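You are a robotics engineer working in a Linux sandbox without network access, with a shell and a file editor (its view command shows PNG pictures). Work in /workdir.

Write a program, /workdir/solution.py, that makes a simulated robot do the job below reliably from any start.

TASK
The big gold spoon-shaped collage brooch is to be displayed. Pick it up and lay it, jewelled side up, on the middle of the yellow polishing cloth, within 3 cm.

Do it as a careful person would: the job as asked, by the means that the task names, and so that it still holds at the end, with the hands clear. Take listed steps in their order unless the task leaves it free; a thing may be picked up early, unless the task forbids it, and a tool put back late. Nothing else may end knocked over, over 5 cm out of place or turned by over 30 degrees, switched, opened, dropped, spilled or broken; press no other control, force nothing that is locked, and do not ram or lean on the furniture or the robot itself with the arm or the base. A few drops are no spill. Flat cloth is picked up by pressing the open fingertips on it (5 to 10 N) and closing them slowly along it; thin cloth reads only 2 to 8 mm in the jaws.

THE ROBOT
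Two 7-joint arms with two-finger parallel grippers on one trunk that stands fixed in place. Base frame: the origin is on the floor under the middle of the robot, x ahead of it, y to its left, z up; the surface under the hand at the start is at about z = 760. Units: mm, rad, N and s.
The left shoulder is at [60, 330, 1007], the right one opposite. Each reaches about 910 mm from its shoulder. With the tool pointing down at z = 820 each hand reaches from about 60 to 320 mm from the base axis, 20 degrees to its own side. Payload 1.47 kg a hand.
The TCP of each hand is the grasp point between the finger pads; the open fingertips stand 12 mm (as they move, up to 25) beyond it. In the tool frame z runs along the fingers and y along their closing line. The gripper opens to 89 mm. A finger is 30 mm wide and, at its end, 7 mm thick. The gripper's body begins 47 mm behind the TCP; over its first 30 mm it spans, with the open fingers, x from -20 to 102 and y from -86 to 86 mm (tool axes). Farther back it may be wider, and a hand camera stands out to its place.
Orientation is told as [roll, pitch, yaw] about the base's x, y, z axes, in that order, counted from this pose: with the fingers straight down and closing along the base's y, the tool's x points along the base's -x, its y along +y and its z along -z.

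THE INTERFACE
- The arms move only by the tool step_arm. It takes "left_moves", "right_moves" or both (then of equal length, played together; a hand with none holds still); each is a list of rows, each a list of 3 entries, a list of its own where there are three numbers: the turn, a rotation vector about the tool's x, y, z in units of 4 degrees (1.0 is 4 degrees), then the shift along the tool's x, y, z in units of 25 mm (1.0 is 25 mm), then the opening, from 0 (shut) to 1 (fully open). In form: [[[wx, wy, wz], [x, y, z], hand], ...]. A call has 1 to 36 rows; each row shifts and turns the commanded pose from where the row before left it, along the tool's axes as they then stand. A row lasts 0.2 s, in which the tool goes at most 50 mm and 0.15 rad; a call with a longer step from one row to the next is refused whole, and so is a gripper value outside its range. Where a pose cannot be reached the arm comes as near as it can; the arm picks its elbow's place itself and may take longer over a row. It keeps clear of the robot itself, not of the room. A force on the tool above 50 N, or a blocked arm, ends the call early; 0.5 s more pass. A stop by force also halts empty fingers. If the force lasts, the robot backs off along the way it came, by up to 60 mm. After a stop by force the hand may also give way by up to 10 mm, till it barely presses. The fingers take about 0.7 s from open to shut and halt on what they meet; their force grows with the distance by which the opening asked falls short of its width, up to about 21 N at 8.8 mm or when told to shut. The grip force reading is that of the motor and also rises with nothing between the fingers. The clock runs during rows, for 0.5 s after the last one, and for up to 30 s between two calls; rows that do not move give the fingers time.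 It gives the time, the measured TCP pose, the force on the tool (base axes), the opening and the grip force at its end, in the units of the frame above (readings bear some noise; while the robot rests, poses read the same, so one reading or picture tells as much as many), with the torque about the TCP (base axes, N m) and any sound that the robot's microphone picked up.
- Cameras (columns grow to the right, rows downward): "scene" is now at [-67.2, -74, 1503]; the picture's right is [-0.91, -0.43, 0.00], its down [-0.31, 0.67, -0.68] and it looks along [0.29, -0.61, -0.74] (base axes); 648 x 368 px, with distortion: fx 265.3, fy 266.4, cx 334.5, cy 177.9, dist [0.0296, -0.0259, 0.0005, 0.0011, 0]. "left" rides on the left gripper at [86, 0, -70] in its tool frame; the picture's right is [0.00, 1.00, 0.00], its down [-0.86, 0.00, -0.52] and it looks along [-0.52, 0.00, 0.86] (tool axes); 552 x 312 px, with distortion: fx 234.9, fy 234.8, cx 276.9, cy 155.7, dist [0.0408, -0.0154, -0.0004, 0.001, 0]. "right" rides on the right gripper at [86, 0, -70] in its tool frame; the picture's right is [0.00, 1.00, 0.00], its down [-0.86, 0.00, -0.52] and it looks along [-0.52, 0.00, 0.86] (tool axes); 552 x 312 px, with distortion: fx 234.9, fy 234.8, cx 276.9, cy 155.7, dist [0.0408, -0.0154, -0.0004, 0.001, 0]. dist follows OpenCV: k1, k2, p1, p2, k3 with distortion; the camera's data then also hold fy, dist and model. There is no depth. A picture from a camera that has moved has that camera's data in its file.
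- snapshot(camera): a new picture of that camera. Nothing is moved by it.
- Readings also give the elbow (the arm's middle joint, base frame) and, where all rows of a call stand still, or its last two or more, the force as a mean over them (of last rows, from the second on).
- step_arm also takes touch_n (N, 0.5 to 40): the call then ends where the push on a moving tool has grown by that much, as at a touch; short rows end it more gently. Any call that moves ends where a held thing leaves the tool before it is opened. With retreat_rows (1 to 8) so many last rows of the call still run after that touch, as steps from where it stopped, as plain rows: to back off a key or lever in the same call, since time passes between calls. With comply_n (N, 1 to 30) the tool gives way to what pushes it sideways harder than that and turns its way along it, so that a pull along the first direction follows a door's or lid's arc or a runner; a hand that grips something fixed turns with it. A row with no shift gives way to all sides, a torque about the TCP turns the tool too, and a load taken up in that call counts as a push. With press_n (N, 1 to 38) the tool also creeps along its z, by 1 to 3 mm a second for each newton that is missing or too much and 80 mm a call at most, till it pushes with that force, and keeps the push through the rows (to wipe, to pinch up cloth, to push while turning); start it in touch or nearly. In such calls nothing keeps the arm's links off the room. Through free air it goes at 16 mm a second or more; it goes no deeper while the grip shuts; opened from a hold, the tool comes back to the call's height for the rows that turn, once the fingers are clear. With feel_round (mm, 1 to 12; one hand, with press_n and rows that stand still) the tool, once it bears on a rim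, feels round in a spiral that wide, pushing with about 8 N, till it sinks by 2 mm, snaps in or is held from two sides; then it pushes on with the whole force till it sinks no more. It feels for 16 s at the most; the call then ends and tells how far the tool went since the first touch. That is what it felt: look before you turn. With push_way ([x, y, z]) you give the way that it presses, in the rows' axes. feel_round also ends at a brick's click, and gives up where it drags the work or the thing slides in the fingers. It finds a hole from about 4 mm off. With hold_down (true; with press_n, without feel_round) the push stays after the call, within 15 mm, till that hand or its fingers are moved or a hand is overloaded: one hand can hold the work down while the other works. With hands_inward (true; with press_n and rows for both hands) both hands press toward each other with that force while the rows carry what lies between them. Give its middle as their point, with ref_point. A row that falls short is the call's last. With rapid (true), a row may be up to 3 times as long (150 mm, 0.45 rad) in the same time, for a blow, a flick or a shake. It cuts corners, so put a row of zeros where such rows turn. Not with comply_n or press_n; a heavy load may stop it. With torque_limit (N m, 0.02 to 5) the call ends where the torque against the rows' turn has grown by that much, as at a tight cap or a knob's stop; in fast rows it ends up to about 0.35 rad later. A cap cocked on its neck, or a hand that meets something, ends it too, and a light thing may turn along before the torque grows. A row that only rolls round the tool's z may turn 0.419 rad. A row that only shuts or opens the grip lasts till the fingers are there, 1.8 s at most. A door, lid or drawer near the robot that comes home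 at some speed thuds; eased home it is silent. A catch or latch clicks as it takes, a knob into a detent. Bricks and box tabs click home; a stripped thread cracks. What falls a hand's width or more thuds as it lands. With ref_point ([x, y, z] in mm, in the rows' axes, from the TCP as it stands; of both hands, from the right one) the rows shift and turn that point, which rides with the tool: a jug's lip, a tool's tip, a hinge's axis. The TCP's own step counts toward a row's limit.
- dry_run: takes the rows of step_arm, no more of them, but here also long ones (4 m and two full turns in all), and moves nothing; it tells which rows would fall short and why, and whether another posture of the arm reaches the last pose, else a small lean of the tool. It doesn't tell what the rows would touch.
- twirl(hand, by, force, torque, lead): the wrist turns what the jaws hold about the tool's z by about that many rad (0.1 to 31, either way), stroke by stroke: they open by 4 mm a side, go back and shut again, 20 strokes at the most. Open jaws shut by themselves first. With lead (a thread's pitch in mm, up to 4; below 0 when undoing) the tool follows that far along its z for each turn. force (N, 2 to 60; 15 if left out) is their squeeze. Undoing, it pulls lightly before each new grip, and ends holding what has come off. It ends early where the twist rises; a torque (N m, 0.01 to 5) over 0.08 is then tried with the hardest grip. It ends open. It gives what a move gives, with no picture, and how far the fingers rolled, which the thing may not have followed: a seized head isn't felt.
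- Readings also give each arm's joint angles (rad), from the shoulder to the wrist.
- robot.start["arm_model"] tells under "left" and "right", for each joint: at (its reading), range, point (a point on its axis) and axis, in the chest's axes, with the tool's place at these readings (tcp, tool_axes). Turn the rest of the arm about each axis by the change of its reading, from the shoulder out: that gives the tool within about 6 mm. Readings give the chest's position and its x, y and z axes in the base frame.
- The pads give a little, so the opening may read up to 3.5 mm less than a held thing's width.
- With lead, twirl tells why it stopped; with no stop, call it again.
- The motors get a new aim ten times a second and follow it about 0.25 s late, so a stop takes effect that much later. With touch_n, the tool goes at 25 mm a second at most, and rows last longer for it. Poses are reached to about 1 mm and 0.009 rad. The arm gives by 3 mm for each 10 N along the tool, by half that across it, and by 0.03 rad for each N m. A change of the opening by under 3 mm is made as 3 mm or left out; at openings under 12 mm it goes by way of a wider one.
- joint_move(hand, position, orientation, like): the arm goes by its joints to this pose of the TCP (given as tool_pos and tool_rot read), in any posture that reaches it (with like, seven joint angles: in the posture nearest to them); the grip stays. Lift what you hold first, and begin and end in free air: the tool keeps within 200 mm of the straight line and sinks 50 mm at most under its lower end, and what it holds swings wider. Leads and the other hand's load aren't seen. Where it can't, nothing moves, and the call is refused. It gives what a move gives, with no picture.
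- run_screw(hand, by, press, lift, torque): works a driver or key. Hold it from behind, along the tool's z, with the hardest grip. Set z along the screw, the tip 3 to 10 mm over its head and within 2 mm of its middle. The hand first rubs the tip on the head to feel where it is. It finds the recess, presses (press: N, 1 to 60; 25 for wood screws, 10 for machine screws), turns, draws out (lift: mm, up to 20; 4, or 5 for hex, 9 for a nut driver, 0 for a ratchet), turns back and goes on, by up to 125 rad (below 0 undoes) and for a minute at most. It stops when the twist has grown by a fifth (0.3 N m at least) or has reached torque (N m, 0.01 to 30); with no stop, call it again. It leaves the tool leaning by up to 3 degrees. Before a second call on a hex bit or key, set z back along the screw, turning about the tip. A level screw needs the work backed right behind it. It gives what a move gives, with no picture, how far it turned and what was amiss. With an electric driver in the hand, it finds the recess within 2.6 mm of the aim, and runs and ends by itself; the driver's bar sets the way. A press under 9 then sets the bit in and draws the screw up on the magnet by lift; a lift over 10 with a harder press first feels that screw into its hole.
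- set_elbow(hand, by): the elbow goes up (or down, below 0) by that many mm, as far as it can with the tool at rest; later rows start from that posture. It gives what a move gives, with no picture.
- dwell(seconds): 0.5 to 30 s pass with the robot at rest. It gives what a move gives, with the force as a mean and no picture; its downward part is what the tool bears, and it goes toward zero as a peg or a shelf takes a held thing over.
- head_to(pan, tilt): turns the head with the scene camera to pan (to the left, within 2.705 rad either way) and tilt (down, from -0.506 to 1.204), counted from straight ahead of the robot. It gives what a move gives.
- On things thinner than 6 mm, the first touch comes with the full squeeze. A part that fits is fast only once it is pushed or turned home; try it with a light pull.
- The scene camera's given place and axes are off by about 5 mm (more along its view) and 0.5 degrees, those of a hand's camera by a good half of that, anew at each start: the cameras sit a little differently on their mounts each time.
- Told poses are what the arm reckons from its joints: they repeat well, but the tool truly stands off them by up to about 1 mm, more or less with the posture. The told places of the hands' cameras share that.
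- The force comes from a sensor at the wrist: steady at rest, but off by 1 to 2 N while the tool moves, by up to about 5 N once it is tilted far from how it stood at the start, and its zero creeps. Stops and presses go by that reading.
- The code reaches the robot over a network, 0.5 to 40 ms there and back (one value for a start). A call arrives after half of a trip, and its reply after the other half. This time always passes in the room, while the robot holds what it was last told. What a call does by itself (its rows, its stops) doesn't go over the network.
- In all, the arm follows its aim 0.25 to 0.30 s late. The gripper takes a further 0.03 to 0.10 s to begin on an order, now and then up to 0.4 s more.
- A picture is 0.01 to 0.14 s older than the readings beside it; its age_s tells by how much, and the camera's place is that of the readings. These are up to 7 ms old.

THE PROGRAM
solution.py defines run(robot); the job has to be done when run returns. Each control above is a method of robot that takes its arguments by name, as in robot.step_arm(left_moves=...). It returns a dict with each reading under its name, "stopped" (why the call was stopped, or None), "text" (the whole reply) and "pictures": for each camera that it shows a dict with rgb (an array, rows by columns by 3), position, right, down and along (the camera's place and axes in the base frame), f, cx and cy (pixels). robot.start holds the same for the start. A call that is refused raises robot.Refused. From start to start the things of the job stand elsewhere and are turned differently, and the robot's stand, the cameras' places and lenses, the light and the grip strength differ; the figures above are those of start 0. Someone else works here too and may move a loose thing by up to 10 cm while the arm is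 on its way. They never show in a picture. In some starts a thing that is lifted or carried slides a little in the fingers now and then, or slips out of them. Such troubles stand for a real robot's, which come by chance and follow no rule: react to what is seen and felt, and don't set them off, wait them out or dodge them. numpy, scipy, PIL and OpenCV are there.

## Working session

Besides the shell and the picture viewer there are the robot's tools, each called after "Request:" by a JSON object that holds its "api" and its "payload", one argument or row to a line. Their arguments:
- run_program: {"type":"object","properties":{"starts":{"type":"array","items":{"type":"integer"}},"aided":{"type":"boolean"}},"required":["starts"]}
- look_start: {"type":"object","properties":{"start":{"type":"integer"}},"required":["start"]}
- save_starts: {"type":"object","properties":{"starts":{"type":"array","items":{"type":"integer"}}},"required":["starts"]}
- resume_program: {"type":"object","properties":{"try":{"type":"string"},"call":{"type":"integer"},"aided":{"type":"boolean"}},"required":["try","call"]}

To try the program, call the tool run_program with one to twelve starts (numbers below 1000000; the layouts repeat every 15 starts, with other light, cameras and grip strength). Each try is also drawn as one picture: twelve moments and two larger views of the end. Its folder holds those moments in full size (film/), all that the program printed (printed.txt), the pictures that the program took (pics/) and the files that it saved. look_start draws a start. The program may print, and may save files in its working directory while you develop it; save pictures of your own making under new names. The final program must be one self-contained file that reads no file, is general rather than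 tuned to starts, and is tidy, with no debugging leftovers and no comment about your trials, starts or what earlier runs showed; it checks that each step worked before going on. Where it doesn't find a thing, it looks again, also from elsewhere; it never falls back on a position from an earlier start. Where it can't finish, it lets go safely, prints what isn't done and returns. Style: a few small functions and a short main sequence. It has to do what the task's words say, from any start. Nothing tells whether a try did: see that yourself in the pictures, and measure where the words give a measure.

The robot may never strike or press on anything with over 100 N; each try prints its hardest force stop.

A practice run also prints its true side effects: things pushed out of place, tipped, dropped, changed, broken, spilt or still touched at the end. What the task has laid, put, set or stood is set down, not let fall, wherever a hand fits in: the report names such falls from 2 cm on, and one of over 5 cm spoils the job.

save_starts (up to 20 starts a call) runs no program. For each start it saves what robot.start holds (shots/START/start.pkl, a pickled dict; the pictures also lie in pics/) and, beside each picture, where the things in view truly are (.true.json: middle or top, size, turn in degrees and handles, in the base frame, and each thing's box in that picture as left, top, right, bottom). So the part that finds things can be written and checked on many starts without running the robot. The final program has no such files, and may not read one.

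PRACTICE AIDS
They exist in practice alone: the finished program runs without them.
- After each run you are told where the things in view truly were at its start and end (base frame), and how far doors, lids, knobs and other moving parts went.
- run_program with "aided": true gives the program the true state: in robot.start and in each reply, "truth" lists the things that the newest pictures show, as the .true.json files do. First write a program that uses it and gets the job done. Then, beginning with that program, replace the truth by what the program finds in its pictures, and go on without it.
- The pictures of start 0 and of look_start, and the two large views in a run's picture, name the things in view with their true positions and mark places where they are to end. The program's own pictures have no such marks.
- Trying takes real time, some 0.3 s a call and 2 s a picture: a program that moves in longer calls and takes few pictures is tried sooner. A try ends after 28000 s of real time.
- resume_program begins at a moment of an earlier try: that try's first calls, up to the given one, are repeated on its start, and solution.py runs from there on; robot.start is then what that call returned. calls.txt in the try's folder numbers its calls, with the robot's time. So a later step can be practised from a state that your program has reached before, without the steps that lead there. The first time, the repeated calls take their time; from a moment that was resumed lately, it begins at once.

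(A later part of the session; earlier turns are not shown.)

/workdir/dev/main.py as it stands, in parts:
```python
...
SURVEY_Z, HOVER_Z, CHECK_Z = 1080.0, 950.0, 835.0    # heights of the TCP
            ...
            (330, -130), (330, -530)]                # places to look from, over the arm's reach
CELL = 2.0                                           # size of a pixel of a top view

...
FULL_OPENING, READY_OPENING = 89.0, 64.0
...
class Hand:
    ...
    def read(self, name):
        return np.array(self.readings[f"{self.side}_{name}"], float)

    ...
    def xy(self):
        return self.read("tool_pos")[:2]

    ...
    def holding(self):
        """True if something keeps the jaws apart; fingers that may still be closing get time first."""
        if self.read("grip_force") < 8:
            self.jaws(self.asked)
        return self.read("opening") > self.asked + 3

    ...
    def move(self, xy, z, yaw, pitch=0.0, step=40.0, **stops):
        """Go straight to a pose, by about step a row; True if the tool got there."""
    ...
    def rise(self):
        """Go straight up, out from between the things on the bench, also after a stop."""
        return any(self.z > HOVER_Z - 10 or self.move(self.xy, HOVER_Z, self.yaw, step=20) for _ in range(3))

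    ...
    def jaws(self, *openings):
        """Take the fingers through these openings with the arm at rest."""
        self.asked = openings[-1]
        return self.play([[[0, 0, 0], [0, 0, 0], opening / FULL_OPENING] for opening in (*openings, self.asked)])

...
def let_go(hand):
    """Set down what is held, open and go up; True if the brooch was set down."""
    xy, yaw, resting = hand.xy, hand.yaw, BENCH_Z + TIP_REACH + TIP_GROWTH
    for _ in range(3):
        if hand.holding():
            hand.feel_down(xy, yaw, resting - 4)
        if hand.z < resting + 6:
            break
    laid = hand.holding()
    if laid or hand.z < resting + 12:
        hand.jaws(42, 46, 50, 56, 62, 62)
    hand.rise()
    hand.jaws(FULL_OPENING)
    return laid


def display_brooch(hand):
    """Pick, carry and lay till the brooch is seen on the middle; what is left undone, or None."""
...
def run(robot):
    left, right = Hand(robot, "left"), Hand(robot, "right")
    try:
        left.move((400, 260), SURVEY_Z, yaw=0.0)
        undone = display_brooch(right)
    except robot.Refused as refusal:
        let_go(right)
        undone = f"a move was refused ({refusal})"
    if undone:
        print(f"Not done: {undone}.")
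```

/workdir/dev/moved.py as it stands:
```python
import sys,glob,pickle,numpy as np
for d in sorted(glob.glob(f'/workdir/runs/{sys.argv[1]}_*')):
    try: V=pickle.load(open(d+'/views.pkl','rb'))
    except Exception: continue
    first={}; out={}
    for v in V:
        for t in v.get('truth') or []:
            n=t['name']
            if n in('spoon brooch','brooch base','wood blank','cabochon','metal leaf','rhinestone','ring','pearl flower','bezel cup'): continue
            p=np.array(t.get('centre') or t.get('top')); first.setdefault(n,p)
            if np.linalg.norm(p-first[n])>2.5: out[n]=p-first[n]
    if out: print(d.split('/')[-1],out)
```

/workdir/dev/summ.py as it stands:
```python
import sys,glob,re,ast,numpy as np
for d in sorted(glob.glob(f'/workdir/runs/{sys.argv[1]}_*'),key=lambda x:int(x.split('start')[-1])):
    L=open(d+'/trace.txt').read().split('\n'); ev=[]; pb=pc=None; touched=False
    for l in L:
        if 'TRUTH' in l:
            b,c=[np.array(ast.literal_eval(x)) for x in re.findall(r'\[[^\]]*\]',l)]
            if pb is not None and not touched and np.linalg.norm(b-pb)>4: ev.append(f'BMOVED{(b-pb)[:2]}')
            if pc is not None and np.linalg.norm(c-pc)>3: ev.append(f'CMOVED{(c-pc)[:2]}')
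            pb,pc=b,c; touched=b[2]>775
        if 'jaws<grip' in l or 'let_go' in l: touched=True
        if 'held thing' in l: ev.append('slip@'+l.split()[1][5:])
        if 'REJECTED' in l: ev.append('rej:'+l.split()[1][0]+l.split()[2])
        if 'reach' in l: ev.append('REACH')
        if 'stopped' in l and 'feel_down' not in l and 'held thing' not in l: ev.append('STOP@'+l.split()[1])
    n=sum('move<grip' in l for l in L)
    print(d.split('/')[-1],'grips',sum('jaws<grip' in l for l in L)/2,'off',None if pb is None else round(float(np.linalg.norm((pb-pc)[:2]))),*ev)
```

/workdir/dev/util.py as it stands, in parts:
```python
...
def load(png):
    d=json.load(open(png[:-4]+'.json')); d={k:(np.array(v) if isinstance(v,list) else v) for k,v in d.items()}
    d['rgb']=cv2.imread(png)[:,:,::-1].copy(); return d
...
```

```bash
cd /workdir && python3 dev/summ.py 018; for d in runs/018_*; do echo -n "$d  "; grep -h "FIND" $d/trace.txt | awk '{printf "%s:%s ", substr($2,1,1), $3}'; echo; done; python3 dev/moved.py 018; grep -v "jaws<" runs/018_start53/trace.txt | cut -c1-130 | head -70
```

```text
018_start8 grips 1.0 off 5 rej:b0.19
018_start53 grips 2.0 off 4 rej:b0.21 slip@holding
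018_start60 grips 1.0 off 2 rej:b0.2
018_start88 grips 1.0 off 5 rej:b0.09
018_start213 grips 1.0 off 1
018_start214 grips 1.0 off 3
018_start225 grips 1.0 off 7 rej:b0.21
018_start228 grips 1.0 off 7
runs/018_start213  c:0.93 c:0.94 b:0.79 b:0.79 b:0.66 c:0.5 c:0.62 b:0.83 
runs/018_start214  c:0.92 c:0.91 b:0.42 b:0.74 b:0.71 c:0.48 c:0.62 b:0.77 
runs/018_start225  c:0.93 c:0.92 b:0.21 b:0.61 b:0.66 b:0.67 c:0.49 c:0.63 b:0.78 
runs/018_start228  c:0.92 c:0.86 b:0.73 b:0.75 b:0.65 c:0.42 c:0.56 b:0.8 
runs/018_start53  c:0.78 c:0.9 b:0.21 b:0.54 b:0.66 b:0.66 b:0.59 b:0.62 b:0.67 c:0.49 c:0.62 b:0.71 
runs/018_start60  c:0.94 c:0.87 b:0.2 b:0.63 b:0.72 b:0.68 c:0.47 c:0.61 b:0.81 
runs/018_start8  c:0.93 c:0.91 b:0.19 b:0.58 b:0.62 b:0.66 c:0.47 c:0.62 b:0.75 
runs/018_start88  c:0.91 c:0.91 b:0.09 b:0.59 b:0.68 b:0.68 c:0.45 c:0.61 b:0.77 
018_start225 {'mixing cup': array([ 10., -80.,   0.])}
018_start60 {'mixing cup': array([ 10., -80.,   0.])}
018_start88 {'mixing cup': array([ 10., -80.,   0.])}
3.0 move<_run_code [400.5, 260.1, 1079.5] [0.0, 0.0] Fz 0.0 open 88.8 0.1 j7 -2.866 elb 1293  
4.8 move<search [379.9, -329.8, 1079.5] [0.201, 0.298] Fz -0.1 open 88.8 0.1 j7 2.634 elb 1288  
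   TRUTH [623.0, -480.0, 770.0] 0.39 tilt 0 cloth [350.0, -351.0, 761.0]
   FIND cloth 0.78 [ 346. -350.] 0.1 
6.4 move<look_closely [321.6, -356.5, 950.2] [0.0, 0.3] Fz 0.0 open 88.8 0.0 j7 2.417 elb 1243  
   TRUTH [623.0, -480.0, 770.0] 0.39 tilt 0 cloth [350.0, -351.0, 761.0]
   FIND cloth 0.9 [ 346. -352.] 0.1 
8.0 move<search [380.7, -329.9, 1081.2] [0.197, 0.3] Fz 0.5 open 88.8 0.0 j7 2.635 elb 1288  
   TRUTH [623.0, -480.0, 770.0] 0.39 tilt 0 cloth [350.0, -351.0, 761.0]
   FIND brooch 0.21 [ 614. -476.] 0.35 REJECTED
11.3 move<search [620.1, -330.5, 1079.5] [0.199, 0.297] Fz 1.2 open 88.8 0.0 j7 3.044 elb 1220  
   TRUTH [623.0, -480.0, 770.0] 0.39 tilt 0 cloth [350.0, -351.0, 761.0]
   FIND brooch 0.54 [ 618. -474.] 0.35 
15.4 move<look_closely [595.2, -484.8, 949.8] [-0.002, 0.441] Fz 0.0 open 88.8 0.1 j7 2.625 elb 1262  
   TRUTH [623.0, -480.0, 770.0] 0.39 tilt 0 cloth [350.0, -351.0, 761.0]
   FIND brooch 0.66 [ 620. -478.] 0.35 
19.5 move<straddle [635.8, -476.4, 948.9] [0.005, 0.437] Fz 0.0 open 64.0 0.0 j7 2.688 elb 1237  
24.6 move<straddle [636.4, -476.7, 834.4] [0.005, 0.443] Fz 0.4 open 64.0 0.1 j7 2.754 elb 1209  
   TRUTH [623.0, -480.0, 770.0] 0.39 tilt 0 cloth [350.0, -351.0, 761.0]
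   FIND brooch 0.66 [ 622. -478.] 0.35 
27.9 move<straddle [638.1, -476.5, 792.0] [-0.005, 0.443] Fz 0.0 open 64.0 0.0 j7 2.772 elb 1194  
30.6 move<feel_down [638.2, -476.0, 781.1] [-0.005, 0.435] Fz 0.7 open 64.0 0.2 j7 2.782 elb 1190 stopped in row 11 (right hand): 
31.3 move<grip [638.2, -475.9, 785.4] [0.004, 0.435] Fz -0.2 open 64.0 0.1 j7 2.784 elb 1191  
36.6 move<grip [638.3, -476.2, 814.1] [0.005, 0.435] Fz 0.2 open 38.4 0.0 j7 2.759 elb 1203  
39.0 move<carry [544.0, -510.3, 813.4] [-0.002, 0.433] Fz 0.5 open 0.0 18.6 j7 2.637 elb 1250  
40.9 move<<genexpr> [544.2, -509.7, 950.5] [0.002, 0.435] Fz 0.1 open 0.0 19.0 j7 2.496 elb 1284  
43.2 move<look_closely [521.3, -520.6, 949.6] [-0.003, 0.436] Fz 0.6 open 88.8 0.2 j7 2.407 elb 1291  
   TRUTH [627.0, -472.0, 770.0] 0.39 tilt 0 cloth [350.0, -351.0, 761.0]
   FIND brooch 0.59 [ 622. -472.] 0.35 
45.4 move<look_closely [599.7, -484.7, 949.5] [0.009, 0.435] Fz 0.2 open 88.8 0.1 j7 2.637 elb 1259  
   TRUTH [627.0, -472.0, 770.0] 0.39 tilt 0 cloth [350.0, -351.0, 761.0]
   FIND brooch 0.62 [ 624. -470.] 0.35 
48.5 move<straddle [640.5, -469.3, 950.9] [0.0, 0.442] Fz 0.5 open 64.0 0.0 j7 2.702 elb 1235  
53.8 move<straddle [640.7, -468.0, 835.6] [-0.005, 0.435] Fz 0.2 open 64.0 0.1 j7 2.765 elb 1209  
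   TRUTH [627.0, -472.0, 770.0] 0.39 tilt 0 cloth [350.0, -351.0, 761.0]
   FIND brooch 0.67 [ 626. -468.] 0.38 
57.2 move<straddle [642.2, -466.3, 792.3] [0.003, 0.469] Fz 0.5 open 64.0 0.0 j7 2.773 elb 1192  
59.9 move<feel_down [642.4, -466.5, 781.1] [0.003, 0.469] Fz 0.8 open 64.0 0.3 j7 2.775 elb 1187 stopped in row 11 (right hand): t
60.7 move<grip [642.2, -466.3, 785.4] [-0.001, 0.461] Fz 0.0 open 64.0 0.0 j7 2.775 elb 1189  
65.3 move<grip [642.5, -465.4, 813.4] [0.002, 0.463] Fz -0.4 open 38.4 22.7 j7 2.759 elb 1201  
67.2 move<carry [548.6, -502.4, 813.0] [-0.004, 0.463] Fz -0.3 open 38.4 22.7 j7 2.642 elb 1250  
70.6 move<carry [358.7, -342.2, 813.9] [-0.007, 0.971] Fz -0.7 open 38.4 22.5 j7 1.717 elb 1287  
   TRUTH [346.0, -352.0, 799.0] 0.88 tilt 0 cloth [350.0, -351.0, 761.0]
   FIND cloth 0.49 [ 348. -354.] 0.08 
75.5 move<feel_down [359.8, -342.7, 785.7] [0.002, 0.971] Fz -0.1 open 38.4 22.7 j7 1.777 elb 1296 stopped in row 21 (right hand):
80.0 move<<genexpr> [359.2, -342.4, 950.4] [0.0, 0.971] Fz 0.1 open 62.4 0.0 j7 1.724 elb 1252  
82.0 move<look_closely [333.5, -373.7, 949.9] [-0.002, 0.97] Fz 0.4 open 88.8 0.0 j7 1.623 elb 1242  
   TRUTH [347.0, -353.0, 770.0] 0.88 tilt 0 cloth [350.0, -351.0, 761.0]
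   FIND cloth 0.62 [ 346. -354.] 0.08 
83.0 move<look_closely [345.2, -363.2, 950.4] [0.002, 0.97] Fz 0.4 open 88.8 0.0 j7 1.66 elb 1247  
   TRUTH [347.0, -353.0, 770.0] 0.88 tilt 0 cloth [350.0, -351.0, 761.0]
   FIND brooch 0.71 [ 343. -352.] 0.87 
```

```bash
cd /workdir && python3 - <<'EOF'
s=open('dev/main.py').read()
def rep(a,b):
    global s
    assert s.count(a)==1,a
    s=s.replace(a,b)
rep('''        if self.read("grip_force") < 8:
            self.jaws(self.asked)
''','''        for _ in range(3):
            if self.read("grip_force") > 8 or self.jaws(self.asked):
                break
''')
rep('''    laid = hand.holding()
    if laid or hand.z < resting + 12:
        hand.jaws(42, 46, 50, 56, 62, 62)
    hand.rise()
    hand.jaws(FULL_OPENING)
    return laid
''','''    held, low = hand.holding(), hand.z < resting + 12
    if held or low:
        hand.jaws(42, 46, 50, 56, 62, 62)
    if hand.rise():
        hand.jaws(FULL_OPENING)
    return held and low
''')
rep('''        left.move((400, 260), SURVEY_Z, yaw=0.0)
        undone = display_brooch(right)
''','''        left.move(LEFT_REST, SURVEY_Z, yaw=0.0)
        undone = display_brooch(right) if left.xy[1] > 0 else "the left hand didn't get out of the way"
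''')
rep('''CELL = 2.0  ''','''LEFT_REST = (400, 260)                               # out of the right arm's way
CELL = 2.0  ''')
open('dev/main.py','w').write(s)
EOF
cp dev/main.py solution.py; python3 -m pyflakes solution.py 2>&1 | head; sed -n '1,36p;148,400p' solution.py; python3 - <<'EOF'
import pickle,glob,numpy as np
S=[pickle.load(open(f,'rb')) for f in glob.glob('/workdir/shots/*/start.pkl')]
for k in ('left_tool_pos','right_tool_pos','left_tool_rot','right_tool_rot'):
    A=np.array([s[k] for s in S]); print(k,A.min(0),A.max(0))
EOF
```

```text
python3.13: No module named pyflakes
"""Lay the gold spoon brooch, jewelled side up, on the middle of the yellow polishing cloth.

The right hand does the job with its own camera. Lengths are in mm, angles in rad.
"""
from collections import namedtuple

import cv2
import numpy as np
from scipy.spatial.transform import Rotation

BENCH_Z = 760.0
SURVEY_Z, HOVER_Z, CHECK_Z = 1080.0, 950.0, 835.0    # heights of the TCP
STATIONS = [(380, -330), (620, -330), (500, -130), (500, -530), (720, -130), (720, -530),
            (330, -130), (330, -530)]                # places to look from, over the arm's reach
LEFT_REST = (400, 260)                               # out of the right arm's way
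CELL = 2.0                                           # size of a pixel of a top view

# The brooch as ovals (middle along, middle across, half length, half width); the bowl is at the back.
OUTLINE = [(-62, -2, 30, 16), (-24, -2, 14, 4), (26, -5, 42, 20), (76, -2, 22, 10)]
BEAD = (-68, 0, 6, 6)
GRIP_POINT = np.array([16.0, -4.0])    # on the broad backing, near the centre of weight
GRIP_SKEW = 0.09                       # of the backing's sides against the spoon's axis
GRIP_WIDTHS = (31.0, 46.0)             # openings that mean "backing between the pads"
CLOTH_SIDE = 136.0

FULL_OPENING, READY_OPENING = 89.0, 64.0
TIP_REACH = 20.5     # of the fingertips beyond the TCP at the ready opening
TIP_GROWTH = 4.5     # by which they advance while closing on the backing
LIFT = 28.0          # low, so that a slip does no harm
DRAW = 100.0         # lengthwise, clear of its neighbours, before the brooch goes sideways
TOLERANCE = 18.0     # as measured; leaves room for the camera's error
ATTEMPTS = 14

Fit = namedtuple("Fit", "score xy angle")
Thing = namedtuple("Thing", "name scorer height period least")

    def best(angles):
        return max(map(fit_at, angles), key=lambda fit: fit.score)

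    rough = best(np.arange(0, thing.period, np.radians(10)))
    fit = best(rough.angle + np.radians(np.arange(-6, 6.1, 1.5)))
    return fit if fit.score >= thing.least else None


# ---------------------------------------------------------------- moving

def tool_axes(roll, pitch, yaw):
    return Rotation.from_euler("xyz", [roll, pitch, yaw]) * Rotation.from_euler("y", np.pi)


class Hand:
    """One arm with its gripper and its camera."""

    def __init__(self, robot, side):
        self.robot, self.side, self.readings, self.asked = robot, side, robot.start, FULL_OPENING
        start_hues = hues(robot.start["pictures"][side]["rgb"])
        self.wood = np.median(start_hues[start_hues[..., 1] > 0.3], axis=0)

    def read(self, name):
        return np.array(self.readings[f"{self.side}_{name}"], float)

    @property
    def xy(self):
        return self.read("tool_pos")[:2]

    @property
    def z(self):
        return self.read("tool_pos")[2]

    @property
    def yaw(self):
        return self.read("tool_rot")[2]

    def holding(self):
        """True if something keeps the jaws apart; fingers that may still be closing get time first."""
        for _ in range(3):
            if self.read("grip_force") > 8 or self.jaws(self.asked):
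                break
        return self.read("opening") > self.asked + 3

    def play(self, rows, **stops):
        """Run rows of step_arm; False if something stopped them."""
        for first in range(0, len(rows), 36):
            self.readings = self.robot.step_arm(**{f"{self.side}_moves": rows[first:first + 36]}, **stops)
            if self.readings["stopped"]:
                return False
        return True

    def move(self, xy, z, yaw, pitch=0.0, step=40.0, **stops):
        """Go straight to a pose, by about step a row; True if the tool got there."""
        axes, goal = tool_axes(*self.read("tool_rot")), np.array([*xy, z])
        turn, shift = (axes.inv() * tool_axes(0, pitch, yaw)).as_rotvec(), goal - self.read("tool_pos")
        count = int(max(np.linalg.norm(shift) / step, np.linalg.norm(turn) / 0.1)) + 1
        rows = [[(turn / count / np.radians(4)).tolist(),
                 ((axes * Rotation.from_rotvec(turn * i / count)).inv().apply(shift) / count / 25).tolist(),
                 self.asked / FULL_OPENING] for i in range(count)]
        return (self.play(rows, **stops) and np.linalg.norm(goal - self.read("tool_pos")) < 6
                and abs(wrapped(yaw - self.yaw, 2 * np.pi)) < 0.08)

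    def rise(self):
        """Go straight up, out from between the things on the bench, also after a stop."""
        return any(self.z > HOVER_Z - 10 or self.move(self.xy, HOVER_Z, self.yaw, step=20) for _ in range(3))

    def feel_down(self, xy, yaw, lowest):
        """Sink slowly till the tool meets something or is at the lowest height."""
        self.move(xy, lowest, yaw, step=1.5, touch_n=2.5)

    def jaws(self, *openings):
        """Take the fingers through these openings with the arm at rest."""
        self.asked = openings[-1]
        return self.play([[[0, 0, 0], [0, 0, 0], opening / FULL_OPENING] for opening in (*openings, self.asked)])

    def look(self, thing, centre, reach=220):
        picture = self.robot.snapshot(camera=self.side)["pictures"][self.side]
        return find(thing, picture, self.wood, centre, reach)


# ---------------------------------------------------------------- the job

def handy_yaw(angle):
    """Of the two yaws that close the jaws across a direction, the one that suits the wrist."""
    return 1.0 + wrapped(angle - 1.0, np.pi)


def look_closely(hand, thing, near):
    """Look at a thing from right above, following it till two sightings agree."""
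    for _ in range(4):
        yaw = handy_yaw(near.angle + GRIP_SKEW) if thing is BROOCH else hand.yaw
        hand.move(near.xy - turned([25, 0], yaw), HOVER_Z, yaw)
        fit = hand.look(thing, near.xy)
        if fit is None or np.linalg.norm(fit.xy - near.xy) < 25:
            return fit
        near = fit
    return None


def search(hand, thing, last_seen=None):
    """Find a thing where it was last seen, or else from one station after the other."""
    fit = last_seen and look_closely(hand, thing, last_seen)
    for station in STATIONS:
        if fit:
            break
        hand.move(station, SURVEY_Z, yaw=0.3, pitch=0.2)
        fit = hand.look(thing, station, reach=400)
        fit = fit and look_closely(hand, thing, fit)
    return fit


def grip_pose(brooch):
    return brooch.xy + turned(GRIP_POINT, brooch.angle), handy_yaw(brooch.angle + GRIP_SKEW)


def straddle(hand, brooch):
    """Set the fingertips on the bench on both sides of the backing; the brooch as last seen, or None."""
    xy, yaw = grip_pose(brooch)
    hand.jaws(READY_OPENING)
    if not (hand.move(xy, HOVER_Z, yaw) and hand.move(xy, CHECK_Z, yaw, step=5, touch_n=3)):
        return None
    brooch = hand.look(BROOCH, brooch.xy)
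    if brooch is None:
        return None
    new_xy, new_yaw = grip_pose(brooch)
    if np.linalg.norm(new_xy - xy) > 12 or abs(new_yaw - yaw) > 0.2:
        return None
    bench = BENCH_Z + TIP_REACH
    if not hand.move(new_xy, bench + 12, new_yaw, step=5, touch_n=3):
        return None
    hand.feel_down(new_xy, new_yaw, bench - 8)
    return brooch if hand.z < bench + 4.5 else None


def grip(hand, clearance):
    """Close on the backing with the tips just off the bench, and lift."""
    hand.move(hand.xy, hand.z + TIP_GROWTH + clearance, hand.yaw, step=5)
    hand.jaws(56, 48, 42, 36, 27, 27)
    if not GRIP_WIDTHS[0] < hand.read("opening") < GRIP_WIDTHS[1]:
        return False
    hand.jaws(0)
    return hand.move(hand.xy, hand.z + LIFT, hand.yaw, step=7) and hand.holding()


def carry(hand, brooch, cloth):
    """Draw the brooch out lengthwise and bring it over the cloth's diagonal; the cloth as last seen."""
    skew, z, axis = hand.yaw - brooch.angle, hand.z, turned([1, 0], brooch.angle)
    hand.move(hand.xy + axis * np.clip((cloth.xy - brooch.xy) @ axis, -DRAW, DRAW), z, hand.yaw, step=18)
    for _ in range(4):
        yaw = 1.0 + wrapped(cloth.angle + np.pi / 4 + GRIP_SKEW - 1.0, np.pi / 2)
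        xy = cloth.xy + turned(GRIP_POINT, yaw - skew)
        if not (hand.holding() and hand.move(xy, z, yaw, step=18)):
            break
        expected, cloth = cloth, hand.look(CLOTH, cloth.xy) or cloth
        if np.linalg.norm(cloth.xy - expected.xy) < 10:
            break
    return cloth


def let_go(hand):
    """Set down what is held, open and go up; True if the brooch was set down."""
    xy, yaw, resting = hand.xy, hand.yaw, BENCH_Z + TIP_REACH + TIP_GROWTH
    for _ in range(3):
        if hand.holding():
            hand.feel_down(xy, yaw, resting - 4)
        if hand.z < resting + 6:
            break
    held, low = hand.holding(), hand.z < resting + 12
    if held or low:
        hand.jaws(42, 46, 50, 56, 62, 62)
    if hand.rise():
        hand.jaws(FULL_OPENING)
    return held and low


def display_brooch(hand):
    """Pick, carry and lay till the brooch is seen on the middle; what is left undone, or None."""
    cloth, brooch, laid = None, None, False
    for attempt in range(ATTEMPTS + 1):
        if laid or cloth is None:
            cloth = search(hand, CLOTH, cloth)
        brooch = cloth and search(hand, BROOCH, brooch)
        if not brooch:
            return "the cloth wasn't found" if cloth is None else "the brooch wasn't found with its jewels up"
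        offset = np.linalg.norm(brooch.xy - cloth.xy)
        if laid and offset < TOLERANCE:
            print(f"The brooch lies jewelled side up, {offset:.0f} mm from the middle of the cloth.")
            return None
        if attempt == ATTEMPTS:
            return f"the brooch still lies {offset:.0f} mm from the middle of the cloth"
        on_cloth = np.linalg.norm(grip_pose(brooch)[0] - cloth.xy) < CLOTH_SIDE
        straddled = straddle(hand, brooch)
        if straddled and grip(hand, clearance=1.0 if on_cloth else 0.0):
            cloth = carry(hand, straddled, cloth)
            brooch = brooch._replace(xy=hand.xy, angle=hand.yaw - GRIP_SKEW)
        laid = let_go(hand)


def run(robot):
    left, right = Hand(robot, "left"), Hand(robot, "right")
    try:
        left.move(LEFT_REST, SURVEY_Z, yaw=0.0)
        undone = display_brooch(right) if left.xy[1] > 0 else "the left hand didn't get out of the way"
    except robot.Refused as refusal:
        let_go(right)
        undone = f"a move was refused ({refusal})"
    if undone:
        print(f"Not done: {undone}.")
left_tool_pos [383.9 -91.7 957. ] [ 543.8   30.5 1066.4]
right_tool_pos [ 186.2 -710.3  956.4] [ 488.2 -367.8 1066.8]
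left_tool_rot [-0.002 -0.004 -0.005] [0.003 0.002 0.002]
right_tool_rot [-0.007 -0.004 -0.004] [0.004 0.004 0.005]
```

```bash
cd /workdir && python3 - <<'EOF'
s=open('dev/main.py').read()
a='''        hand.jaws(42, 46, 50, 56, 62, 62)
'''
b='''        hand.jaws(*np.linspace(hand.read("opening"), READY_OPENING, 7)[1:].tolist())
'''
assert s.count(a)==1
open('dev/main.py','w').write(s.replace(a,b))
EOF
cp dev/main.py solution.py; python3 -c "import solution"; grep -n "truth\|open(\|pickle" solution.py
```

```text
(no output)
```

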